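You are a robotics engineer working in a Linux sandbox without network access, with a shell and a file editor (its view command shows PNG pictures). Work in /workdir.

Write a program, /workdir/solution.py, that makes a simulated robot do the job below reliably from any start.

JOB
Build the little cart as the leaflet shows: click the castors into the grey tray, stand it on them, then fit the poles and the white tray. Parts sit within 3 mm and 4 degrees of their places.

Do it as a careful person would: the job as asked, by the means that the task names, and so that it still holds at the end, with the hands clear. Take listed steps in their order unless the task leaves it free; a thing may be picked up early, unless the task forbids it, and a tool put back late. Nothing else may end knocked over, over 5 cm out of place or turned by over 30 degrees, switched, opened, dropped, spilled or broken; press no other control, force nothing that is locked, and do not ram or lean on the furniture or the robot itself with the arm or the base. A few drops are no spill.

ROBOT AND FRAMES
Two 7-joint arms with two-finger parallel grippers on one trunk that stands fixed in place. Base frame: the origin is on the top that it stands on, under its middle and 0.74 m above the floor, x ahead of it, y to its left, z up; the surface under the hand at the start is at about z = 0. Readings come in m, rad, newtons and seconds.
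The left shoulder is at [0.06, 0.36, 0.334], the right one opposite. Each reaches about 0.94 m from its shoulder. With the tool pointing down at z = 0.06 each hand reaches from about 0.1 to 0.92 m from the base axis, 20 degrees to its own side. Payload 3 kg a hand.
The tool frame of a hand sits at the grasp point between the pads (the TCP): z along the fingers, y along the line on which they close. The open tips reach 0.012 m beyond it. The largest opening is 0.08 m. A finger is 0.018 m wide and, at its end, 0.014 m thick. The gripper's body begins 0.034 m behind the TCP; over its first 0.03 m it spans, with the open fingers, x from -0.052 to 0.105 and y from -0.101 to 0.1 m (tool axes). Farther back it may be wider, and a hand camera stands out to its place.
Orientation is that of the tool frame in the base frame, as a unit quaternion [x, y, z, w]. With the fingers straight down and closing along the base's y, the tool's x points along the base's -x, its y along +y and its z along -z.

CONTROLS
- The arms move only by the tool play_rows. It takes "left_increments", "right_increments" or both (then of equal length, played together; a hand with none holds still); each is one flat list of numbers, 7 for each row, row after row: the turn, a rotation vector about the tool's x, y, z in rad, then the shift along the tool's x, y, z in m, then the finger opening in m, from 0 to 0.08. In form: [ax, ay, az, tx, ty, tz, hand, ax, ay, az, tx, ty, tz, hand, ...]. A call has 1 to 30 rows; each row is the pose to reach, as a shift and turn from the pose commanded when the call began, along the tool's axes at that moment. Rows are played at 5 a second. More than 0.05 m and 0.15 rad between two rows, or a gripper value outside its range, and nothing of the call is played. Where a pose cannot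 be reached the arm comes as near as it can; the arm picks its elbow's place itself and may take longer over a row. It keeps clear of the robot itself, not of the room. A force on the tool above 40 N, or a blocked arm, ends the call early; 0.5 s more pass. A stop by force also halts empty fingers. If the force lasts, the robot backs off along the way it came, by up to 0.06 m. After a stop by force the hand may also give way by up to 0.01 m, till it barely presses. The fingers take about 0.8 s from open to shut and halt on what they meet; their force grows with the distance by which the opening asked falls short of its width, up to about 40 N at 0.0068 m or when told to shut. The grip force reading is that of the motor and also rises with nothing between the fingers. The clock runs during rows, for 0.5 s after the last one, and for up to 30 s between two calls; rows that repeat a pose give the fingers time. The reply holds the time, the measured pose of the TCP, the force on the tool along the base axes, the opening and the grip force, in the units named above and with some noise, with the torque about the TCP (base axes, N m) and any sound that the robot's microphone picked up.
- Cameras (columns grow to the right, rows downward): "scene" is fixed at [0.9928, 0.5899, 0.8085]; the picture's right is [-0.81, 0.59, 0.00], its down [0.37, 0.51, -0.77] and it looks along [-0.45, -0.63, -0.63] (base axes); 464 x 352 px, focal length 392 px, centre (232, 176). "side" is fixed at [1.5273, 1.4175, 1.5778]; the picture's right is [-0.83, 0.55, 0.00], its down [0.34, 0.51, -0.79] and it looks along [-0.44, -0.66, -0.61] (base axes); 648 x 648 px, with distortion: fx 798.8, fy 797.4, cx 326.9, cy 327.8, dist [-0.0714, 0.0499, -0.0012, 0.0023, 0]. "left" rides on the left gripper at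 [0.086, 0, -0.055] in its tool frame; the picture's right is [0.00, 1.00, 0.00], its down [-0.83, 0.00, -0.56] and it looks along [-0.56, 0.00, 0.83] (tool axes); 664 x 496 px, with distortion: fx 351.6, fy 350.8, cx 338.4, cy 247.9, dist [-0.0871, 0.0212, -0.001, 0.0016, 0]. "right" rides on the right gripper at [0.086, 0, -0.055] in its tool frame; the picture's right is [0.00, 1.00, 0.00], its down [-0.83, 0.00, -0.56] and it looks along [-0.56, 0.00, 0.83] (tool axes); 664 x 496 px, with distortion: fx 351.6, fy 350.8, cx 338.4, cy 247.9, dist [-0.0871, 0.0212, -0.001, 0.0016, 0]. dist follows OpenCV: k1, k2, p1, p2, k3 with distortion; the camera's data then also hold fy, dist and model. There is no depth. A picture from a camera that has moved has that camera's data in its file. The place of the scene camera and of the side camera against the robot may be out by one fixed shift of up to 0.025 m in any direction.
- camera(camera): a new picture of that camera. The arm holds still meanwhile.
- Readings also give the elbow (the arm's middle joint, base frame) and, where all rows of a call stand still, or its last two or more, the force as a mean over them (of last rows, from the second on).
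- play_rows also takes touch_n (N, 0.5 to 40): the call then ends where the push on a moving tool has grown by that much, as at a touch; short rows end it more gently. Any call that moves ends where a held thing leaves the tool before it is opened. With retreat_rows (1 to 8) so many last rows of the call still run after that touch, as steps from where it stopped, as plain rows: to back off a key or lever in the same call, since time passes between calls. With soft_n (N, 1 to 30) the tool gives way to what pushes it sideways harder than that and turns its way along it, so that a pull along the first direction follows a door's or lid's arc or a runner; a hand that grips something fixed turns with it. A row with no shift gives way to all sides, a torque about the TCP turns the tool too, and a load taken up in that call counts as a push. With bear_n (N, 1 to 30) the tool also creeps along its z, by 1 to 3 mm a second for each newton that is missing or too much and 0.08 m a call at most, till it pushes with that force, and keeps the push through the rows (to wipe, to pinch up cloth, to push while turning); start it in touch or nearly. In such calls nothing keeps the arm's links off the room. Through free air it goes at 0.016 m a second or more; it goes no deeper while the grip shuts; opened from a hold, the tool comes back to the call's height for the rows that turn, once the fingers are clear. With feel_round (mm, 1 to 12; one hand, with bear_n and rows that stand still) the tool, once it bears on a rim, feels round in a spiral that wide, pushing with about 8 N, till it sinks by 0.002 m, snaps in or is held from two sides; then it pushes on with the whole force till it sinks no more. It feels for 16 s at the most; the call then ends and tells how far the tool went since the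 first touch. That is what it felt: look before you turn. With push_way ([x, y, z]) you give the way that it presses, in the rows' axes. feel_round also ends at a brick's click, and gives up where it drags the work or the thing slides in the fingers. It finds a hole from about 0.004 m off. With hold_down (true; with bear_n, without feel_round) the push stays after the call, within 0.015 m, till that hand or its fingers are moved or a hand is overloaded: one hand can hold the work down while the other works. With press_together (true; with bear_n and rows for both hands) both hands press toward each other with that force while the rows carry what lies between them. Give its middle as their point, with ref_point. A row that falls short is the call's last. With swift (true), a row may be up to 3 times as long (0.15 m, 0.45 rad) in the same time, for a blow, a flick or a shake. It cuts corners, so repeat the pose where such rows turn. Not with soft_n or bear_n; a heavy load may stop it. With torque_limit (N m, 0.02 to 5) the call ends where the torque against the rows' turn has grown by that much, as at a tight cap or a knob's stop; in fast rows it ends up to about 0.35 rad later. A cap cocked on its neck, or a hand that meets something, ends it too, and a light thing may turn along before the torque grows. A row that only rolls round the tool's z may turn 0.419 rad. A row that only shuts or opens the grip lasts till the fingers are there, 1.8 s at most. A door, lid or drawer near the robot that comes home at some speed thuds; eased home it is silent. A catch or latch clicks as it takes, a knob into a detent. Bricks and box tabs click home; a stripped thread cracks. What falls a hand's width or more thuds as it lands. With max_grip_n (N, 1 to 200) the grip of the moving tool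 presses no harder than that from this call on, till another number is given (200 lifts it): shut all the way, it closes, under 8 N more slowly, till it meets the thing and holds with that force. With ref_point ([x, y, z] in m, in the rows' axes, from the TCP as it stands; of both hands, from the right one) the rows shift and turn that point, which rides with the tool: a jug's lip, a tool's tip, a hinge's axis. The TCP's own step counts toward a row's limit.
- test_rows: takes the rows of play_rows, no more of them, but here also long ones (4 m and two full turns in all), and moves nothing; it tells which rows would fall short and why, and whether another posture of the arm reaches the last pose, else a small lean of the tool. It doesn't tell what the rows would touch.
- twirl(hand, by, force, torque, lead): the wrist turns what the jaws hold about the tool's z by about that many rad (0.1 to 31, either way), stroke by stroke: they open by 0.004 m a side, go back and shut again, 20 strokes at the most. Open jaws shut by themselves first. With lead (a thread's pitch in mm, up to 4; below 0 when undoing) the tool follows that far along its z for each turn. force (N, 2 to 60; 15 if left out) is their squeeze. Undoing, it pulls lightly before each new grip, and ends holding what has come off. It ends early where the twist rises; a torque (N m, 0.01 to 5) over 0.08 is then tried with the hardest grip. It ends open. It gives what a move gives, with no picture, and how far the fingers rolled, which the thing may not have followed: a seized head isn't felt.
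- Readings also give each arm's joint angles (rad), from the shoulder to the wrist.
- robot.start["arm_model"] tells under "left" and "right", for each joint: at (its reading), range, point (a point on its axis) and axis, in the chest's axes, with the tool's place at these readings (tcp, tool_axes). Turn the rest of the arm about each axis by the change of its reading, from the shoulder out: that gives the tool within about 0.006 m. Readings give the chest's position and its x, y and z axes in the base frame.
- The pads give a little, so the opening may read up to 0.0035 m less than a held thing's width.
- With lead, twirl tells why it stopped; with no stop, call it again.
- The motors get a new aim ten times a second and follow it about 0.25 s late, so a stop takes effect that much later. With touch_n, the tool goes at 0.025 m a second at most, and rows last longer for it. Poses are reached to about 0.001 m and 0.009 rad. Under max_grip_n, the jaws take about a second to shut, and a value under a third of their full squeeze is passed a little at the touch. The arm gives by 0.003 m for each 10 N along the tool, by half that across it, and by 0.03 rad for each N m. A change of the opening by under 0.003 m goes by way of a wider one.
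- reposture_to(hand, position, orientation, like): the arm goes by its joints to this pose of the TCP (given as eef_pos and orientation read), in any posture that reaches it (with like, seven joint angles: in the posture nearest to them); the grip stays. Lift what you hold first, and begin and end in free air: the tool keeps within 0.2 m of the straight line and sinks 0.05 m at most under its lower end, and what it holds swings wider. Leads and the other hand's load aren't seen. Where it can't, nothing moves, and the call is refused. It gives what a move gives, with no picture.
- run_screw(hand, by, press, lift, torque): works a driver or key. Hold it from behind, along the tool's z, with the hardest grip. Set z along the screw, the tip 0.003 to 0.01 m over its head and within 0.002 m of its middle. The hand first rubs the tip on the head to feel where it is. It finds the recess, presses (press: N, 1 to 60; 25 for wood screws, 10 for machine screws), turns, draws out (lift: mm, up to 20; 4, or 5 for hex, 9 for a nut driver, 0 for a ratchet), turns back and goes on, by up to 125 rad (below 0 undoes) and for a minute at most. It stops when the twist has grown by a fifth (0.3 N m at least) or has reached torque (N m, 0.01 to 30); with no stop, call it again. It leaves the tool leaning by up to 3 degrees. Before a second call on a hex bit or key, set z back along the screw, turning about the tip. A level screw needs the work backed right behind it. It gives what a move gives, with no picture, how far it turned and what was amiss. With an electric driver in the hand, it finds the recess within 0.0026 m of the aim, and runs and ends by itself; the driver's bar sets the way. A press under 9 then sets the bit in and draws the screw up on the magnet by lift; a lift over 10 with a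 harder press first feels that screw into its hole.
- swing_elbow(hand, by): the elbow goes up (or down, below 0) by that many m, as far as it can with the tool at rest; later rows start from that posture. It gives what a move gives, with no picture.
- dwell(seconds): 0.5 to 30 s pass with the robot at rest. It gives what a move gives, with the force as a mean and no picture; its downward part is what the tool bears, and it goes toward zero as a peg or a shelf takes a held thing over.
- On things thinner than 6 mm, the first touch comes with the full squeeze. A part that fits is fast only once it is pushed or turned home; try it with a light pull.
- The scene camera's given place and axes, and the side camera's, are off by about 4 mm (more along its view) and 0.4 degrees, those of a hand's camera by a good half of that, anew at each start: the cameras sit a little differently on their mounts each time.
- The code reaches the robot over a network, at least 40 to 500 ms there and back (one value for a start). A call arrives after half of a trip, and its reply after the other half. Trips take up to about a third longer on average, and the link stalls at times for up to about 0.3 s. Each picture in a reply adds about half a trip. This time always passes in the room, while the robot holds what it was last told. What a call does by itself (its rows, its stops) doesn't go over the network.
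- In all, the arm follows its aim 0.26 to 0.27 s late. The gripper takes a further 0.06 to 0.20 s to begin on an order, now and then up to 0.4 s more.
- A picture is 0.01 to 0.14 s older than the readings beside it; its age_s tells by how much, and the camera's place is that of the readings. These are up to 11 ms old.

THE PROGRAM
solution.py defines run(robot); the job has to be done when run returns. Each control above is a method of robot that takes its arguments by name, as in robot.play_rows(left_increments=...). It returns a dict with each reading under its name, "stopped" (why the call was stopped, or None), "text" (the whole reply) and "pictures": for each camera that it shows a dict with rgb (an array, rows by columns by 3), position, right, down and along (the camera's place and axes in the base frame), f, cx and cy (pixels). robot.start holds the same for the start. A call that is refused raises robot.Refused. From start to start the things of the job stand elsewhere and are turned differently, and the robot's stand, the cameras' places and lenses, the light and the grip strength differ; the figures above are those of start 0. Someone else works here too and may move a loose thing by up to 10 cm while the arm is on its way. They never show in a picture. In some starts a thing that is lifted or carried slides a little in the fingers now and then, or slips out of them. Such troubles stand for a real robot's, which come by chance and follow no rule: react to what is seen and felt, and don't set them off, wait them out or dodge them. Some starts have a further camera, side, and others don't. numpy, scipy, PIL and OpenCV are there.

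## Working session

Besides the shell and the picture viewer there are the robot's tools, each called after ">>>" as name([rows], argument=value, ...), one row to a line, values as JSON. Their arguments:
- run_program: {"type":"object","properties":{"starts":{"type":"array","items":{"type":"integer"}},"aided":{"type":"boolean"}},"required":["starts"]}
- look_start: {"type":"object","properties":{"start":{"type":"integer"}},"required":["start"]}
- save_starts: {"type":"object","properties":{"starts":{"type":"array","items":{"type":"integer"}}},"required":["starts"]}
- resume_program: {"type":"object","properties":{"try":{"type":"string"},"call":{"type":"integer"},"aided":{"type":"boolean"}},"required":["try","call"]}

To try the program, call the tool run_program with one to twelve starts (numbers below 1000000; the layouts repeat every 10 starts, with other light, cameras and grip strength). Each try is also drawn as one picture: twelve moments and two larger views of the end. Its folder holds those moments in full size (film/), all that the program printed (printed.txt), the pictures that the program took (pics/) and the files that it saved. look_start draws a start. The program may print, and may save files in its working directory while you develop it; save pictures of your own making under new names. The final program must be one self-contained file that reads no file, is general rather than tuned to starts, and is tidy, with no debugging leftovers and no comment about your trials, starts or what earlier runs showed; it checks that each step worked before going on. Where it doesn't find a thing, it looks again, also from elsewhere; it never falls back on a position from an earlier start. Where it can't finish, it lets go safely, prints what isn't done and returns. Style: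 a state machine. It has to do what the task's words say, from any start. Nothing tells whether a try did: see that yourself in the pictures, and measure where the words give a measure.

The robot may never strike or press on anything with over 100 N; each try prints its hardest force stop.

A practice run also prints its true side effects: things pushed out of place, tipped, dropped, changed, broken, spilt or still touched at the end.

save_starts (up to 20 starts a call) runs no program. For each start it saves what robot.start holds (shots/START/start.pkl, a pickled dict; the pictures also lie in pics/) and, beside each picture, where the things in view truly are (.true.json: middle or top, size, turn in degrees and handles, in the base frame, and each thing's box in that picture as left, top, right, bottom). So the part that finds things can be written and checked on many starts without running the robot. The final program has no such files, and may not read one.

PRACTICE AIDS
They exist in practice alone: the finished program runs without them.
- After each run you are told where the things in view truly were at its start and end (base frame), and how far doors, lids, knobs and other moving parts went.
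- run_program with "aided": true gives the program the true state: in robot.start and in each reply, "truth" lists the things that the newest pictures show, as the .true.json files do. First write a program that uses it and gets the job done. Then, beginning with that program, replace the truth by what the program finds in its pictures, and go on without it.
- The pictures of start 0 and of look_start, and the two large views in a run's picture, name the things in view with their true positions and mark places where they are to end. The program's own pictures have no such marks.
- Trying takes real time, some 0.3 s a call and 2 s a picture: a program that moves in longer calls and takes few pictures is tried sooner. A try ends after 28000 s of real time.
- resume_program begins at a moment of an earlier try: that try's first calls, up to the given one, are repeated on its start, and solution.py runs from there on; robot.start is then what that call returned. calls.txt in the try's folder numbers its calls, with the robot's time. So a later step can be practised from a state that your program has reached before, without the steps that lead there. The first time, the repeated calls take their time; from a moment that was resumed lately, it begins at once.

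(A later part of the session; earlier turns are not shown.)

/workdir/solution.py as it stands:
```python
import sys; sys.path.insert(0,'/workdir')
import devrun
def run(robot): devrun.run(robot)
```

View /workdir/runs/035_start5/film.png

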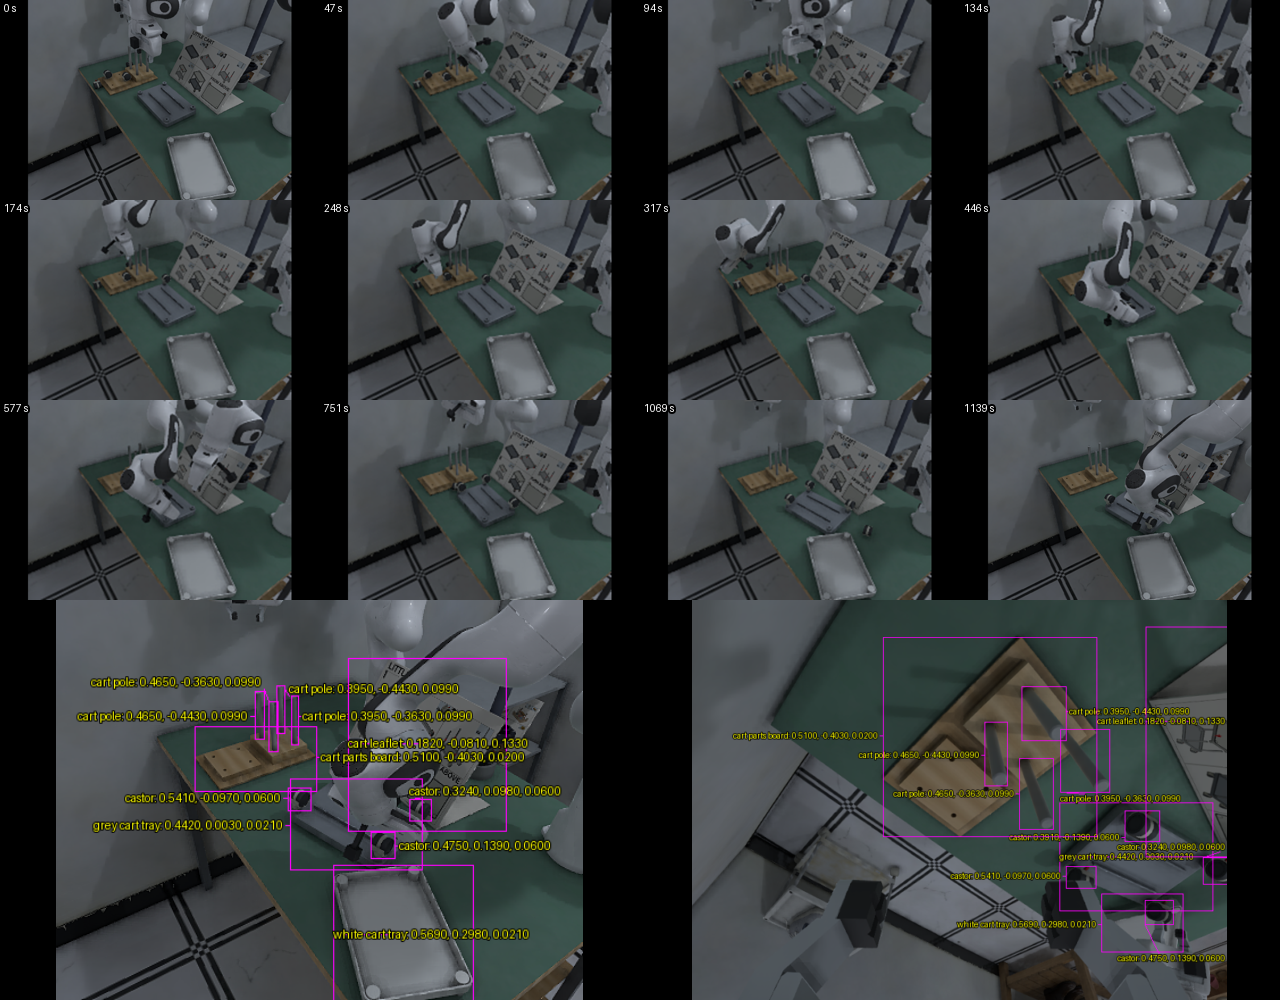

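```bash
cd /workdir; ls; cat build.sh go.sh; cat drops; wc -l src/*.py; df -h . | tail -1; free -m
```

```text
__pycache__
build.sh
bundle.py
cart.py
cart_run.py
dev.py
devrig.py
devrun.py
drops
e1.py
e10.py
e2.py
e3.py
e4.py
e5.py
e6.py
e7.py
e8.py
e9.py
ed.py
exp_full.py
go.sh
heat.py
last.sh
lst.py
mont.py
off.py
pics
runs
setbacks
shots
sim.py
slips.py
solution.py
src
st.sh
start0
t1.py
t10.py
t11.py
t12.py
t13.py
t14.py
t15.py
t16.py
t17.py
t18.py
t19.py
t2.py
t20.py
t21.py
t22.py
t23.py
t24.py
t25.py
t26.py
t27.py
t28.py
t29.py
t3.py
t30.py
t31.py
t32.py
t33.py
t34.py
t35.py
t36.py
t37.py
t38.py
t39.py
t4.py
t40.py
t41.py
t42.py
t43.py
t44.py
t45.py
t46.py
t47.py
t48.py
t49.py
t5.py
t50.py
t51.py
t52.py
t53.py
t54.py
t55.py
t56.py
t57.py
t58.py
t59.py
t6.py
t60.py
t61.py
t62.py
t63.py
t64.py
t65.py
t66.py
t7.py
t8.py
t9.py
tr.sh
v
cd /workdir; cat src/*.py > cart.$$.tmp && mv cart.$$.tmp cart.py
# go.sh [statefile]: freeze the sources and write a dev solution.py
cd /workdir; sh build.sh; python -c "import cart" && cp cart.py cart_run.py
if [ -n "$1" ]; then printf "import sys; sys.path.insert(0,'/workdir')\nimport devrun\ndef run(robot): devrun.resume(robot,'/workdir/runs/$1')\n" > solution.py
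else printf "import sys; sys.path.insert(0,'/workdir')\nimport devrun\ndef run(robot): devrun.run(robot)\n" > solution.py; fi
{"2":{"castor":[0.75,0,0,0.9,0,0,0.55,0,0,0.65],"until":"fetch_grey_tray"},
"13":{"castor":[0.6,0,0,0.85,0,0,0.7,0,0,0.95],"until":"fetch_grey_tray"},
"5":{"castor":[0.5,0,0.8,0,0,0.3,0,0,0.9],"until":"fetch_grey_tray"},
"9":{"castor":[0.8,0,0.65,0,0,0.4,0,0,0.7],"until":"fetch_grey_tray"}}
   224 src/a_geometry.py
   211 src/b_models.py
   234 src/c_pictures.py
   364 src/d_search.py
   393 src/e_arms.py
   298 src/f_scene.py
   301 src/g_planning.py
   547 src/h_job.py
  2572 total
/dev/vda        252G  3.1G   79G   4% /
               total        used        free      shared  buff/cache   available
Mem:            3984         349        3099          13         762        3635
Swap:              0           0           0
```

```bash
cd /workdir; cat src/a_*.py src/b_*.py; grep -n '# dev$' src/*.py
```

```text
"""Build the little cart: castors into the grey tray, turn it over, poles, white tray.

The parts are found by fitting models of them to the pictures of the hand cameras.  Moves
are planned against those models, and a state machine checks each step before the next.
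Lengths are in metres and angles in degrees, unless a name or a docstring says otherwise.
"""
import copy
import itertools
from collections import namedtuple
from functools import cached_property

import cv2
import numpy as np
from scipy.spatial.transform import Rotation


class Trouble(Exception):
    """A step did not go as planned."""


# ---------------------------------------------------------------------------- geometry

X, Y, Z = np.eye(3)
MM = 0.001
DOWN = np.diag([-1.0, 1.0, -1.0])


def unit(v):
    return np.asarray(v, float) / (np.linalg.norm(v, axis=-1, keepdims=True) + 1e-12)


def turn(axis, degrees):
    return cv2.Rodrigues(unit(axis) * np.radians(degrees))[0]


def pose(position=(0, 0, 0), rotation=None):
    result = np.eye(4)
    result[:3, 3] = position
    if rotation is not None:
        result[:3, :3] = rotation
    return result


def inverse(frame):
    return pose(-frame[:3, :3].T @ frame[:3, 3], frame[:3, :3].T)


def apply(frame, points):
    return np.asarray(points, float) @ frame[:3, :3].T + frame[:3, 3]


def shifted(frame, shift):
    return pose(frame[:3, 3] + shift, frame[:3, :3])


def twist(values):
    """The pose given by a shift and a rotation vector (rad)."""
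    return pose(values[:3], cv2.Rodrigues(np.array(values[3:6], float))[0])


def rotation_vector(rotation):
    return cv2.Rodrigues(np.ascontiguousarray(rotation))[0].ravel()


def angle_between(a, b):
    return float(np.degrees(np.arccos(np.clip(unit(a) @ unit(b), -1, 1))))


def gap_between(a, b):
    """Distance and angle between two poses."""
    angle = np.linalg.norm(rotation_vector(a[:3, :3].T @ b[:3, :3]))
    return float(np.linalg.norm(a[:3, 3] - b[:3, 3])), float(np.degrees(angle))


def heading(vector):
    return float(np.degrees(np.arctan2(vector[1], vector[0])))


def wrapped(degrees, period=360.0):
    return (degrees + period / 2) % period - period / 2


def axes(z, x_hint=None):
    """The rotation whose z is given and whose x lies nearest to the hint."""
    z = unit(z)
    if x_hint is None:
        x_hint = X if abs(z[0]) < 0.9 else Y
    y = unit(np.cross(z, x_hint))
    return np.column_stack([np.cross(y, z), y, z])


def tool(position, yaw=0.0, pitch=0.0):
    """A tool pose: fingers down, pitched about their closing line, turned about the vertical."""
    return pose(position, turn(Z, yaw) @ turn(Y, pitch) @ DOWN)


def tilt(frame):
    """How far a tool leans from fingers down."""
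    return angle_between(frame[:3, 2], -Z)


def yaw_of(frame):
    """How far a tool is turned about the vertical."""
    return np.degrees(np.arctan2(-frame[..., 1, 0] - frame[..., 0, 1], frame[..., 1, 1] - frame[..., 0, 0]))


def glide(start, end, step, swing, extra_turn=0.0):
    """The poses along a straight move, at most a step and a swing (degrees) apart."""
    lean, end_lean = (rotation_vector(turn(Z, -yaw_of(frame)) @ frame[:3, :3] @ DOWN) for frame in (start, end))
    yaw, spin = yaw_of(start), wrapped(yaw_of(end) - yaw_of(start)) + extra_turn
    way = end[:3, 3] - start[:3, 3]
    angle = np.hypot(spin, np.degrees(np.linalg.norm(end_lean - lean)))
    count = int(np.ceil(max(np.linalg.norm(way) / step, angle / swing, 1)))
    return [pose(start[:3, 3] + share * way,
                 turn(Z, yaw + share * spin) @ cv2.Rodrigues(lean + share * (end_lean - lean))[0] @ DOWN)
            for share in np.arange(1, count + 1) / count]


class Solid:
    """A box, or a rod along its own z, for lines of sight and for clearances."""

    def __init__(self, frame, half, is_rod=False):
        self.frame, self.half, self.is_rod = frame, np.array(half, float), is_rod

    def moved(self, frame):
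        return Solid(frame @ self.frame, self.half, self.is_rod)

    @cached_property
    def bounds(self):
        reach = np.abs(self.frame[:3, :3]) @ self.half
        return np.array([self.frame[:3, 3] - reach, self.frame[:3, 3] + reach])

    def distance(self, points):
        local = np.abs((points - self.frame[:3, 3]) @ self.frame[:3, :3])
        if self.is_rod:
            over = np.stack([np.hypot(local[..., 0], local[..., 1]), local[..., 2]], -1) - self.half[1:]
        else:
            over = local - self.half
        return np.linalg.norm(np.maximum(over, 0), axis=-1) + np.minimum(over.max(-1), 0)

    def hides(self, eye, points, grown=0.0):
        """Which of the points lie behind this solid, seen from the eye."""
        half = np.maximum(self.half + grown, 1e-5)
        start = (eye - self.frame[:3, 3]) @ self.frame[:3, :3]
        ray = (points - eye) @ self.frame[:3, :3] + 1e-12
        a, b = (-half - start) / ray, (half - start) / ray
        enter, leave = np.minimum(a, b), np.maximum(a, b)
        if not self.is_rod:
            enter, leave = enter.max(-1), leave.min(-1)
            return (enter < leave) & (enter < 1) & (leave > 0)
        square = (ray[..., :2] ** 2).sum(-1)
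        middle = -(ray[..., :2] * start[..., :2]).sum(-1) / square
        spread = middle ** 2 - ((start[..., :2] ** 2).sum(-1) - half[0] ** 2) / square
        root = np.sqrt(np.maximum(spread, 0))
        enter, leave = np.maximum(enter[..., 2], middle - root), np.minimum(leave[..., 2], middle + root)
        return (spread > 0) & (enter < leave) & (enter < 1) & (leave > 0)

    def skin(self, spacing):
        """Points that cover the surface, and their outward normals."""
        def spread(half):
            return np.linspace(-half, half, int(np.ceil(2 * half / spacing)) + 1)

        points, normals = [], []
        if self.is_rod:
            radius, half = self.half[1:]
            for r, heights, on_end in [(radius, spread(half), False)] + [
                    (r, (-half, half), True) for r in np.arange(radius - spacing / 2, 0, -spacing)]:
                around = np.linspace(0, 2 * np.pi, max(4, int(2 * np.pi * r / spacing)), endpoint=False)
                for a, z in itertools.product(around, heights):
                    points.append([r * np.cos(a), r * np.sin(a), z])
                    normals.append(Z * np.sign(z) if on_end else [np.cos(a), np.sin(a), 0])
        else:
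            for k, side in itertools.product(range(3), (-1, 1)):
                ranges = [[side * h] if i == k else spread(h) for i, h in enumerate(self.half)]
                face = list(itertools.product(*ranges))
                points += face
                normals += [side * np.eye(3)[k]] * len(face)
        return apply(self.frame, points), np.array(normals) @ self.frame[:3, :3].T


def box(xs, ys, zs):
    """A box from its ranges in mm."""
    ranges = np.array([xs, ys, zs], float) * MM
    return Solid(pose(ranges.mean(1)), np.abs(ranges[:, 1] - ranges[:, 0]) / 2)


def rod(a, b, radius):
    """A rod from its ends and radius in mm."""
    a, b = np.array(a, float) * MM, np.array(b, float) * MM
    return Solid(pose((a + b) / 2, axes(b - a)), [radius * MM, radius * MM, np.linalg.norm(b - a) / 2], True)


def hidden(solids, eye, points, grown=0.0):
    """Which of the points lie behind one of the solids, seen from the eye."""
    result, sights = np.zeros(len(points), bool), unit(points - eye)
    for solid in solids:
        centre = solid.frame[:3, 3] - eye
        beside = centre @ centre - np.linalg.norm(solid.half + abs(grown)) ** 2
        near = np.flatnonzero(sights @ centre > (np.sqrt(beside) if beside > 0 else -np.inf))
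        if len(near):
            result[near] |= solid.hides(eye, points[near], grown)
    return result


def skin_of(solids, spacing):
    return np.vstack([solid.skin(spacing)[0] for solid in solids])


def clearance(solids, points, limit=0.05):
    """The least distance from the points to the solids, counted up to a limit."""
    points = points.reshape(-1, 3)
    columns = np.ascontiguousarray(points.T)
    bounds = np.array([solid.bounds for solid in solids])
    gaps = np.maximum(bounds[:, 0] - columns.max(1), columns.min(1) - bounds[:, 1]).max(1)
    for k in np.argsort(gaps):
        reach = max(limit, 0)
        if gaps[k] > reach:
            break
        near = ((columns > bounds[k, 0, :, None] - reach) & (columns < bounds[k, 1, :, None] + reach)).all(0)
        if near.any():
            limit = min(limit, solids[k].distance(points[near]).min())
    return limit


# ------------------------------------------------------------------------------ models
# An edge is a set of rows: point, tangent, outward direction, and whether the outward side
# is the brighter (1), the darker (-1) or either (0).  Shapes are written in mm.

def ring(centre, axis, radius, shade=0, arc=(0, 360), spacing=2.0, x_hint=None):
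    count = max(3, int(np.radians(arc[1] - arc[0]) * radius / spacing))
    a = np.radians(arc[0] + (np.arange(count) + 0.5) / count * (arc[1] - arc[0]))
    frame = axes(axis, x_hint)
    outward = np.column_stack([np.cos(a), np.sin(a), 0 * a]) @ frame.T
    points = (np.array(centre) + radius * outward) * MM
    return np.column_stack([points, np.cross(frame[:, 2], outward), outward, np.full(count, shade)])


def line(a, b, outward, shade=0, spacing=6.0):
    a, b = np.array(a, float), np.array(b, float)
    count = max(2, int(np.linalg.norm(b - a) / spacing))
    points = (a + ((np.arange(count) + 0.5) / count)[:, None] * (b - a)) * MM
    return np.column_stack([points, np.tile(np.r_[unit(b - a), unit(outward), shade], (count, 1))])


def outline(xs, ys, z, corner=0.0, shade=0, spacing=6.0):
    """A level rectangle with rounded corners."""
    edges = []
    for x, side in zip(xs, (-X, X)):
        edges.append(line((x, ys[0] + corner, z), (x, ys[1] - corner, z), side, shade, spacing))
    for y, side in zip(ys, (-Y, Y)):
        edges.append(line((xs[0] + corner, y, z), (xs[1] - corner, y, z), side, shade, spacing))
    if corner:
        for (i, j), start in zip(((1, 1), (0, 1), (0, 0), (1, 0)), range(0, 360, 90)):
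            centre = (xs[i] + corner * (1 - 2 * i), ys[j] + corner * (1 - 2 * j), z)
            edges.append(ring(centre, Z, corner, shade, (start, start + 90), spacing / 2))
    return np.vstack(edges)


class Model:
    """The solids of a thing, its fixed edges, and the rods whose flanks show as edges.

    A flank is (rod, shade, lowest z, highest z).  The screens are what hides an edge.
    """

    def __init__(self, solids, edges, flanks=(), spacing=2.0, screens=None):
        self.solids, self.edges, self.flanks, self.spacing = solids, np.vstack(edges), flanks, spacing
        self.screens = solids if screens is None else screens

    def at(self, frame):
        return [solid.moved(frame) for solid in self.solids]

    def edges_toward(self, eye):
        return self.edges

    def seen_from(self, eye):
        """The edges that show from a point given in the model's own frame."""
        edges = [self.edges_toward(eye)]
        for solid, shade, lowest, highest in self.flanks:
            centre, axis, (radius, half) = solid.frame[:3, 3], solid.frame[:3, 2], solid.half[1:]
            toward = (eye - centre) - ((eye - centre) @ axis) * axis
            cosine = radius / (np.linalg.norm(toward) + 1e-9)
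            for side in (-1, 1) if cosine < 0.9 else ():
                outward = cosine * unit(toward) + side * np.sqrt(1 - cosine ** 2) * np.cross(axis, unit(toward))
                ends = [(centre + radius * outward + end * half * axis) / MM for end in (-1, 1)]
                flank = line(*ends, outward, shade, self.spacing)
                edges.append(flank[(flank[:, 2] > lowest * MM) & (flank[:, 2] < highest * MM)])
        edges = np.vstack(edges)
        return edges[~hidden(self.screens, eye, edges[:, :3], -0.3 * MM)]


# A tray: origin between the tops of its corner posts, z out of the open side, x along it.
CORNERS = [(-123, -78), (123, -78), (123, 78), (-123, 78)]
POSTS = np.array([(x, y, 0) for x, y in CORNERS]) * MM
RIB_Y = 0.040
WALL_Y = 0.093
SOCKET_DEPTH = 0.024
WHITE_SOCKET_DEPTH = 0.020


class Tray(Model):
    """A tray, which shows other edges on its open side than on its belly."""

    def __init__(self, height, rim, belly, inside, holes):
        shell = [box((-134, 134), (-89, 89), (belly, belly + 3))]
        for side in (-1, 1):
            shell += [box((-125, 125), (91.5 * side, 94.5 * side), (belly, rim)),
                      box((136.5 * side, 139.5 * side), (-80, 80), (belly, rim)),
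                      box((-100, 100), (38 * side, 42 * side), (1.2 - height, belly))]
        posts = [rod((x, y, -height), (x, y, 0), 12) for x, y in CORNERS]
        cores = [rod((x, y, 2.5 - height), (x, y, -2.5), 12) for x, y in CORNERS]
        walls = [outline((-139.5, 139.5), (-94.5, 94.5), z, 15.7) for z in (rim, belly)]
        super().__init__(shell + posts, inside + walls, [(post, 0, -height, belly - 1) for post in posts], 2.5, shell + cores)
        ribs = [outline((-99.6, 99.6), (y - 1.9, y + 1.9), 1.2 - height, 0, -1) for y in (-40, 40)]
        self.underside = np.vstack([ring((x, y, -height), Z, 12, -1) for x, y in CORNERS] + holes + ribs + walls)
        self.hull = box((-139.5, 139.5), (-94.5, 94.5), (belly, rim))
        self.height, self.rim = height * MM, rim * MM

    def edges_toward(self, eye):
        return self.edges if eye[2] > self.hull.frame[2, 3] else self.underside


GREY_TRAY = Tray(42, -6.1, -28,
                 [ring((x, y, 0), Z, radius, shade) for x, y in CORNERS for radius, shade in ((12, -1), (8.65, 1))]
                 + [outline((-136.7, 136.7), (-91.7, 91.7), -6, 13, 1)],
                 [ring((x, y, -40.6), Z, 4.2, 1, spacing=1.0) for x, y in CORNERS])
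WHITE_TRAY = Tray(41, -0.5, -21.5,
                  [ring((x, y, 0), Z, 11.8, -1) for x, y in CORNERS]
                  + [outline((-136.4, 136.4), (-91.4, 91.4), -0.5, 13, 1)],
                  [ring((x, y, -41), Z, 8.65, 1) for x, y in CORNERS])

# The parts board: origin under its middle, x from the poles' block to the castors' block.
BOARD_BLOCKS = [((-155, 155), (-95, 95), 8.4), ((15, 135), (-70, 70), 24.8), ((-140, -20), (-70, 70), 39)]
BOARD_HOLES = [(x, y) for x in (115, 35) for y in (40, -40)]
BOARD = Model([box(xs, ys, (0, z)) for xs, ys, z in BOARD_BLOCKS],
              [outline(xs, ys, z) for xs, ys, z in BOARD_BLOCKS]
              + [ring((x, y, 24.8), Z, 4.65, 1, spacing=1.5) for x, y in BOARD_HOLES])
BOARD_POLE_HOLES = [(x, y) for x in (-45, -115) for y in (40, -40)]
BOARD_HOLE_MOUTHS = [rod((x, y, 38), (x, y, 40), 9) for x, y in BOARD_POLE_HOLES]

# A castor: origin in the middle of the axle, z along the stem, x toward the stem's side.
WHEEL_RADIUS = 0.0205
WHEEL_WIDTH = 0.036
SHOULDER = np.array([0.010, 0.0, 0.0265])
STEM_TIP = np.array([0.010, 0.0, 0.0385])
WHEEL = rod((0, -18, 0), (0, 18, 0), 20.5)
HOOD = rod((0, -16.9, 0), (0, 16.9, 0), 22.4)
HOOD_LIP = -5.0
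NECK = rod((10, 0, 10), (10, 0, 26.5), 10.3)
STEM = rod((10, 0, 26.5), (10, 0, 38.5), 3.9)
TAB = box((-29.2, -16), (-3.5, 3.5), (12, 15.8))


def castor():
    edges = [ring((10, 0, 26.4), Z, 9.8, spacing=1.5), ring((10, 0, 38.2), Z, 3.5, spacing=0.7)]
    edges += [line((-29.2, -3.5, z), (-29.2, 3.5, z), -X, 0, 1.5) for z in (12, 15.8)]
    flanks = [(rod((0, -4.1, 0), (0, 4.1, 0), 19.8), 0, -30, HOOD_LIP), (HOOD, 0, HOOD_LIP, 30),
              (NECK, 0, 17, 25.5), (STEM, 0, 26.5, 37.5)]
    for side in (-1, 1):
        hub = ring((0, 4.1 * side, 0), Y, 19.8, -1, (16, 164), 1.5, X)
        hub[:, 6:9] = side * Y
        edges += [hub, ring((0, 17.55 * side, 0), Y, 20.05, 1, (16, 164), 1.5, X),
                  ring((0, 17.7 * side, 0), Y, 20, 1, (167, 373), 2, X),
                  ring((0, 16.9 * side, 0), Y, 22.4, 0, (167, 373), 2, X)]
        edges += [line((x * side, -16.9, z), (x * side, 16.9, z), -Z, 0, 2) for x, z in ((21.83, -5.04), (20.36, -4.7))]
        edges += [line((-29.2, 3.5 * side, z), (-19, 3.5 * side, z), side * Y, 0, 1.5) for z in (12, 15.8)]
        flanks.append((rod((0, 4.1 * side, 0), (0, 16.5 * side, 0), 20.5), 1, -30, HOOD_LIP))
    screens = [rod((0, -17.5, 0), (0, 17.5, 0), 19.6), rod((10, 0, 10), (10, 0, 26), 9.7),
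               rod((10, 0, 26), (10, 0, 38), 3.6), TAB]
    screens += [rod((x, -16.8, z), (x, 16.8, z), 17.5) for x, z in ((-3.7, 2.8), (0, 4.6), (3.7, 2.8))]
    return Model([rod((0, -18, 1), (0, 18, 1), 21.5), NECK, STEM], edges, flanks, 1.5, screens)


def castor_paint():
    """Rows of point, normal and paint on a castor: 0 is dark, 1 light, 2 either of them, 3 red."""
    def painted(solid, paint, spacing, keep):
        points, normals = solid.skin(spacing * MM)
        return np.column_stack([points, normals, np.full(len(points), paint)])[keep(points, np.abs(normals[:, 1]) > 0.9)]

    def tread(points, on_end):
        return ~on_end & (points[:, 2] < (HOOD_LIP - 1) * MM)

    def outside(points, _):
        return HOOD.distance(points) > 0

    return np.vstack([
        painted(rod((0, -15.6, 0), (0, -6.8, 0), 20), 0, 4.5, tread),
        painted(rod((0, 6.8, 0), (0, 15.6, 0), 20), 0, 4.5, tread),
        painted(rod((0, -2, 0), (0, 2, 0), 19.5), 1, 4.5, tread),
        painted(rod((0, -17.5, 0), (0, 17.5, 0), 19.5), 0, 4.5, lambda _, on_end: on_end),
        painted(rod((0, -15, 0), (0, 15, 0), 22), 1, 4.5, lambda p, on_end: ~on_end & (p[:, 2] > (HOOD_LIP + 1) * MM)),
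        painted(rod((10, 0, 10), (10, 0, 25.5), 9), 2, 4.5, outside),
        painted(rod((10, 0, 28), (10, 0, 37), 3), 2, 3.0, outside),
        painted(box((-28.5, -20), (-2.4, 2.4), (13, 15)), 3, 2.5, outside)])


CASTOR = castor()
CASTOR_PAINT = castor_paint()

# A pole: origin in its middle, z along it.
POLE_LENGTH = 0.180
POLE_RADIUS = 0.008
POLE_SPINE = np.outer(np.linspace(-1, 1, 24), Z) * (POLE_LENGTH / 2 - POLE_RADIUS)
POLE = Model([rod((0, 0, -90), (0, 0, 90), 8)],
             [ring((0, 0, z * end), Z, radius, spacing=1.0) for z, radius in ((87.5, 8), (90, 6.3)) for end in (-1, 1)],
             [(rod((0, 0, -87), (0, 0, 87), 8), 0, -90, 90)], 4.0,
             [rod((0, 0, -87.5), (0, 0, 87.5), 8), rod((0, 0, -90), (0, 0, 90), 6.3)])

# Where the parts sit on the board and in the grey tray, in the frames of these.
BOARD_CASTOR_SEATS = [pose(np.array([x, y, 25]) * MM, turn(X, 180)) @ pose(-SHOULDER) for x, y in BOARD_HOLES]
BOARD_POLE_SEATS = [pose(np.array([x, y, 99]) * MM) for x, y in BOARD_POLE_HOLES]
CART_CASTOR_SEATS = [pose([x * MM, y * MM, -GREY_TRAY.height], turn(Z, 90)) @ pose(-SHOULDER) for x, y in CORNERS]
CART_POLE_SEATS = [pose([x * MM, y * MM, POLE_LENGTH / 2 - SOCKET_DEPTH]) for x, y in CORNERS]


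def finger_solids(opening):
    """The two fingers in the tool's frame."""
    inner = opening / 2 / MM
    solids = []
    for side in (-1, 1):
        solids.append(box((-9, 9), (side * inner, side * (inner + 14)), (-8, 12)))
        shank = pose(np.array([0, side * (inner + 16), -19]) * MM, turn(X, 26 * side))
        solids.append(Solid(shank, np.array([10.5, 4.5, 15]) * MM))
        solids.append(box((-11, 11), (side * (inner + 11), side * (inner + 27)), (-36, -24)))
    return solids


CAMERA_AT = np.array([0.086, 0.0, -0.055])
CAMERA_LOOKS = unit([-0.56, 0.0, 0.83])
HAND_SOLIDS = [box((-21, 21), (-101, 101), (-70, -34)), box((-29, 29), (-101, 101), (-108, -70)),
               box((-53, -21), (-19, 19), (-79, -41)), rod((25, 0, -95), (88, 0, -70), 6),
               Solid(pose(np.array([93, 0, -65]) * MM, turn(Y, -34)), np.array([13, 17, 13]) * MM),
               box((-38, 38), (-94, 0), (-150, -110)), box((-6, 6), (0, 104), (-130, -108)),
               rod((0, 0, -108), (0, 0, -295), 47)]


src/f_scene.py:223:        print("level", level[0][:3, 3], level[0][:3, 2], level[1])  # dev
src/f_scene.py:228:        print("leaning", leaning[0][:3, 3], leaning[0][:3, 2], leaning[1])  # dev
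src/f_scene.py:259:        print("pole guess", frame[:3, 3], frame[:3, 2], likeness)  # dev
src/f_scene.py:267:        print("pole fit", frame[:3, 3], frame[:3, 2], share)  # dev
src/h_job.py:132:            print("calibrated", share)  # dev
src/h_job.py:211:        print("stray", stray.centre, frame[:3, 3], frame[:3, 2], share)  # dev
src/h_job.py:272:                print("plan", arm.side, part.kind, part.centre, "tilts", round(tilt(part.frame @ plan.grasp.frame)), round(tilt(seat_frame(plan.seat) @ plan.grasp.frame)), plan.grasp[1:], seat_frame(plan.seat)[:3, 3])  # dev
src/h_job.py:349:            print("    hold", len(fits), round(share, 2), np.round((inverse(hand) @ frame - part.local)[:3, 3] * 1000, 1), round(gap_between(frame, part.frame)[1], 1))  # dev
src/h_job.py:367:            print("new seat", seat_frame(self.seat)[:3, 3])  # dev
src/h_job.py:418:        print("  miss", np.round((arm.tool - goal)[:3, 3] * 1000, 1))  # dev
src/h_job.py:421:        print("  high", round((arm.tool - goal)[2, 3] * 1000, 1), arm.heard_click, arm.read("wrist_force"))  # dev
src/h_job.py:424:            print("  felt", np.round((arm.tool - goal)[:3, 3] * 1000, 1), arm.heard_click, self.rig.reading["text"][:300])  # dev
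src/h_job.py:439:        print("  laid", part.centre, part.frame[:3, 2])  # dev
src/h_job.py:460:        print("  gaps", self.gaps() * 1000, white.local[:3, 3])  # dev
```

```bash
cd /workdir; cat src/c_*.py
```

```text
# ---------------------------------------------------------------------------- pictures

# Tints are log(red / green) and log(blue / green), counted from white.
WOOD = np.array([0.21, -0.30])
RED = np.array([0.60, -0.10])


class Lens:
    """What is learnt about one hand camera: how it sits on its mount, and its colours."""

    def __init__(self):
        self.correction = np.eye(4)
        self.white = None
        self.table = None

    def learn_colours(self, pictures):
        """Take white from the open fingers, and the table's tint from the commonest one below."""
        shanks = [(0.0105, 0.0565 * side, -0.02) for side in (-1, 1)]
        self.white = np.median([p.read(p.colours, p.project(apply(p.tool, shanks))) for p in pictures], (0, 1))
        spots = np.array(list(itertools.product(np.arange(0.3, 0.7, 0.01), np.arange(-0.6, 0.5, 0.01), [0.0])))
        tints = np.vstack([p.read(p.tint, p.project(spots[p.shows(spots)])) for p in pictures])
        tints = tints[(np.linalg.norm(tints, axis=1) > 0.12) & (tints @ WOOD < 0.5 * WOOD @ WOOD)]
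        if len(tints) < 100:
            raise Trouble("the table top does not show")
        self.table = np.median(tints, 0)


class Picture:
    """One picture of a hand camera, with the solids of the robot and of the hand's load that block its view."""

    def __init__(self, data, lens, tool_pose, robot=(), load=()):
        self.lens, self.tool, self.robot, self.load = lens, tool_pose, robot, load
        self.rgb = data["rgb"].astype(np.float32)
        left, _, right = np.linalg.svd(np.column_stack([data["right"], data["down"], data["along"]]))
        self.given = pose(data["position"], left @ right)
        self.focal = np.array([data["f"], data.get("fy", data["f"])], float)
        self.centre = np.array([data["cx"], data["cy"]], float) - 0.5
        self.dist = np.array(data.get("dist", np.zeros(5)), float)
        self.size = np.array(self.rgb.shape[1::-1])
        self.smooth = cv2.GaussianBlur(self.rgb, (0, 0), 0.7)
        logs = np.log(self.smooth + 6)
        self.colours = np.dstack([logs[..., ::2] - logs[..., 1:2], logs.mean(-1)])

    @property
    def tint(self):
        return self.colours[..., :2] - self.lens.white[:2]

    def share_of(self, tint):
        """How far each pixel is on the way from white to this tint, from 0 to 1."""
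        return np.clip(self.tint @ (tint / (tint @ tint)), 0, 1).astype(np.float32)

    @property
    def frame(self):
        return self.given @ self.lens.correction

    @property
    def eye(self):
        return self.frame[:3, 3]

    def pixels(self, local):
        """Where points given in the camera's own frame show."""
        depth = np.maximum(local[..., 2], 1e-3)
        x, y = np.clip(local[..., 0] / depth, -2, 2), np.clip(local[..., 1] / depth, -2, 2)
        k1, k2, p1, p2, k3 = self.dist
        r2 = x * x + y * y
        radial = 1 + r2 * (k1 + r2 * (k2 + r2 * k3))
        bent = np.stack([x * radial + 2 * p1 * x * y + p2 * (r2 + 2 * x * x),
                         y * radial + p1 * (r2 + 2 * y * y) + 2 * p2 * x * y], -1)
        return np.where((local[..., 2] > 0.01)[..., None], bent * self.focal + self.centre, -1e3)

    def project(self, points):
        return self.pixels(apply(inverse(self.frame), points))

    def rays(self, pixels):
        """The directions in which these pixels look."""
        plain = ((pixels - self.centre) / self.focal).reshape(-1, 1, 2)
        plain = cv2.undistortPoints(plain, np.eye(3), self.dist).reshape(pixels.shape)
        return np.insert(plain, 2, 1.0, -1) @ self.frame[:3, :3].T

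    def inside(self, pixels, margin=3):
        return ((pixels > margin) & (pixels < self.size - 1 - margin)).all(-1)

    def shows(self, points, screens=()):
        """Which points are in the picture and behind neither the robot, its load nor the given solids."""
        shown = self.inside(self.project(points))
        for solids, grown in ((self.robot, 2 * MM), (self.load, MM), (screens, -0.5 * MM)):
            shown[shown] = ~hidden(solids, self.eye, points[shown], grown)
        return shown

    def of_the_load(self):
        """The same picture, for a look at what the hand holds."""
        twin = copy.copy(self)
        twin.load = ()
        return twin

    @staticmethod
    def read(image, pixels):
        flat = pixels.reshape(-1, 2).astype(np.float32)
        count = len(flat)
        flat = np.vstack([flat, np.zeros((256 - count % 256, 2), np.float32)]).reshape(-1, 256, 2)
        values = cv2.remap(image, flat, None, cv2.INTER_LINEAR, borderMode=cv2.BORDER_REPLICATE)
        return values.reshape(-1, *image.shape[2:])[:count].reshape(pixels.shape[:-1] + image.shape[2:])

    def step_across(self, pixels, normals, shades, reach):
        """Look along the normals for the step in colour that best matches each edge point.

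        Returns how far out it lies, in pixels, and how strong it is.
        """
        far = np.ceil(2.5 * reach.max(initial=1.0)) + 1.5
        offsets = np.arange(-far, far + 0.1, 0.5)
        spots = pixels[:, None] + offsets[:, None] * normals[:, None]
        along = normals[:, None, ::-1] * (1, -1)
        colours = sum(self.read(self.smooth, spots + k * along) for k in (-1, 0, 1)) / 3
        change = colours[:, 2:] - colours[:, :-2]
        level = colours.mean((1, 2))[:, None] + 25
        bright = change.mean(-1)
        tint = np.linalg.norm(change - bright[..., None], axis=-1)
        wanted = np.where(shades[:, None] * bright >= 0, np.abs(bright), 0)
        strength = np.hypot(wanted, 1.5 * tint) / level
        before, middle, after = strength[:, :-2], strength[:, 1:-1], strength[:, 2:]
        places = offsets[2:-2]
        merit = np.where((middle >= before) & (middle > after), np.sqrt(middle), 0)
        best = (merit * np.exp(-0.5 * (places / reach[:, None]) ** 2)).argmax(1)
        rows = np.arange(len(pixels))
        before, middle, after = before[rows, best], middle[rows, best], after[rows, best]
        fine = np.clip(0.25 * (before - after) / np.minimum(before - 2 * middle + after, -1e-6), -0.25, 0.25)
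        return places[best] + fine, middle * (merit[rows, best] > 0)


class Sighting:
    """The edges of a model matched to one picture."""

    def __init__(self, picture, model, to_camera, within=0.0, screens=()):
        self.picture = picture
        edges = model.seen_from(inverse(to_camera)[:3, 3])
        edges = edges[picture.shows(apply(picture.frame @ to_camera, edges[:, :3]), screens)]
        self.points = edges[:, :3]
        pixels = self.project(to_camera)
        tangents, outward = (picture.pixels(apply(to_camera, self.points + 0.1 * MM * edges[:, k:k + 3])) - pixels
                             for k in (3, 6))
        normals = unit(tangents)[:, ::-1] * (1, -1)
        self.normals = normals * np.where((normals * outward).sum(1) < 0, -1, 1)[:, None]
        scale = picture.focal[0] / apply(to_camera, self.points)[:, 2]
        self.reach, self.tolerance = np.clip(within * scale, 1.0, 20.0), np.maximum(0.45 * MM * scale, 1.0)
        self.lengths = np.minimum(np.linalg.norm(tangents, axis=1) / (0.1 * MM * scale), 1.0)
        self.offsets, self.strengths = picture.step_across(pixels, self.normals, edges[:, 9], self.reach)
        self.targets = (pixels * self.normals).sum(1) + self.offsets
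        self.weights = self.lengths * np.clip(self.strengths / 0.05, 0, 1)

    def project(self, to_camera):
        return self.picture.pixels(apply(to_camera, self.points))

    def misses(self, to_camera):
        return (self.project(to_camera) * self.normals).sum(1) - self.targets

    def agreeing(self):
        return (np.abs(self.offsets) < self.tolerance) * np.clip(self.strengths / 0.03, 0, 1)


def adjust(views, to_camera, sigmas, spread, screens=()):
    """Find the values that lay the models' edges on those of the pictures.

    views lists (picture, model); to_camera(values, k) is the model's pose in the camera of
    view k; sigmas is the scatter expected of each value, and spread how far an edge may lie
    from its place at first.  Returns the values and the sightings at them.
    """
    sigmas = np.array(sigmas, float)
    values = np.zeros(len(sigmas))
    nudges = np.eye(len(sigmas)) * 1e-5

    def sight(within):
        return [Sighting(picture, model, to_camera(values, k), within, screens)
                for k, (picture, model) in enumerate(views)]

    for within in [spread, *np.geomspace(spread, 0.0004, 2 + int(np.log(spread / 0.0004) / 0.5)), 0.0]:
        sightings = sight(within)

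        def misses(at):
            return np.concatenate([s.misses(to_camera(at, k)) for k, s in enumerate(sightings)])

        miss = misses(values)
        slopes = np.column_stack([(misses(values + nudge) - miss) / 1e-5 for nudge in nudges])
        trust = np.concatenate([s.weights for s in sightings]) * 0.25
        reach = np.concatenate([s.reach for s in sightings])
        step = np.zeros(len(sigmas))
        for _ in range(5):
            weights = trust / (1 + ((miss + slopes @ step) / (0.5 * reach)) ** 2) ** 2
            weighted = slopes.T * weights
            step = -np.linalg.solve(weighted @ slopes + np.diag(sigmas ** -2), weighted @ miss + values / sigmas ** 2)
        values = values + step
    return values, sight(0.0)


def support(sightings):
    """The share of the edges in view that lie on an edge of the picture."""
    return float(sum(s.lengths @ s.agreeing() for s in sightings) / max(sum(s.lengths.sum() for s in sightings), 32))


# How far a thing may lie from where it is expected: along three axes, then about them (rad).
FLAT = (0.02, 0.02, 0.001, 0.002, 0.002, 0.1)
IN_A_HOLE = (0.002, 0.002, 0.001, 0.05, 0.05, 0.1)
NEAR = (0.003, 0.003, 0.003, 0.05, 0.05, 0.05)
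IN_HAND = (0.004, 0.001, 0.004, 0.04, 0.08, 0.05)
TILTED = (0.005, 0.005, 0.01, 0.08, 0.08, 0.05)
FREE = (0.02, 0.02, 0.02, 0.2, 0.2, 0.2)


def fit(model, guess, pictures, sigmas=FREE, spread=0.005, screens=(), pivot=None):
    """The pose near the guess at which the model matches the pictures, and its support.

    The sigmas count in the frame of the pivot, which is the guess itself unless given.
    """
    pivot = guess if pivot is None else pivot
    starts, local = [inverse(picture.frame) @ pivot for picture in pictures], inverse(pivot) @ guess
    values, sightings = adjust([(picture, model) for picture in pictures], lambda v, k: starts[k] @ twist(v) @ local,
                               sigmas, spread, screens)
    return pivot @ twist(values) @ local, support(sightings)


def best_of(fits):
    return max(fits, key=lambda found: found[1])


def calibrate(lens, pictures, model, guess):
    """Correct the camera's seat on its mount from views of one tray from several sides."""
    starts = [inverse(picture.given) @ guess for picture in pictures]
    before = inverse(lens.correction)
    values, sightings = adjust([(picture, model) for picture in pictures],
                               lambda v, k: twist(v[:6]) @ before @ starts[k] @ twist(v[6:]),
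                               (0.003,) * 3 + (0.005,) * 3 + FLAT, 0.006)
    lens.correction = inverse(twist(values[:6]) @ before)
    return guess @ twist(values[6:]), support(sightings)
```

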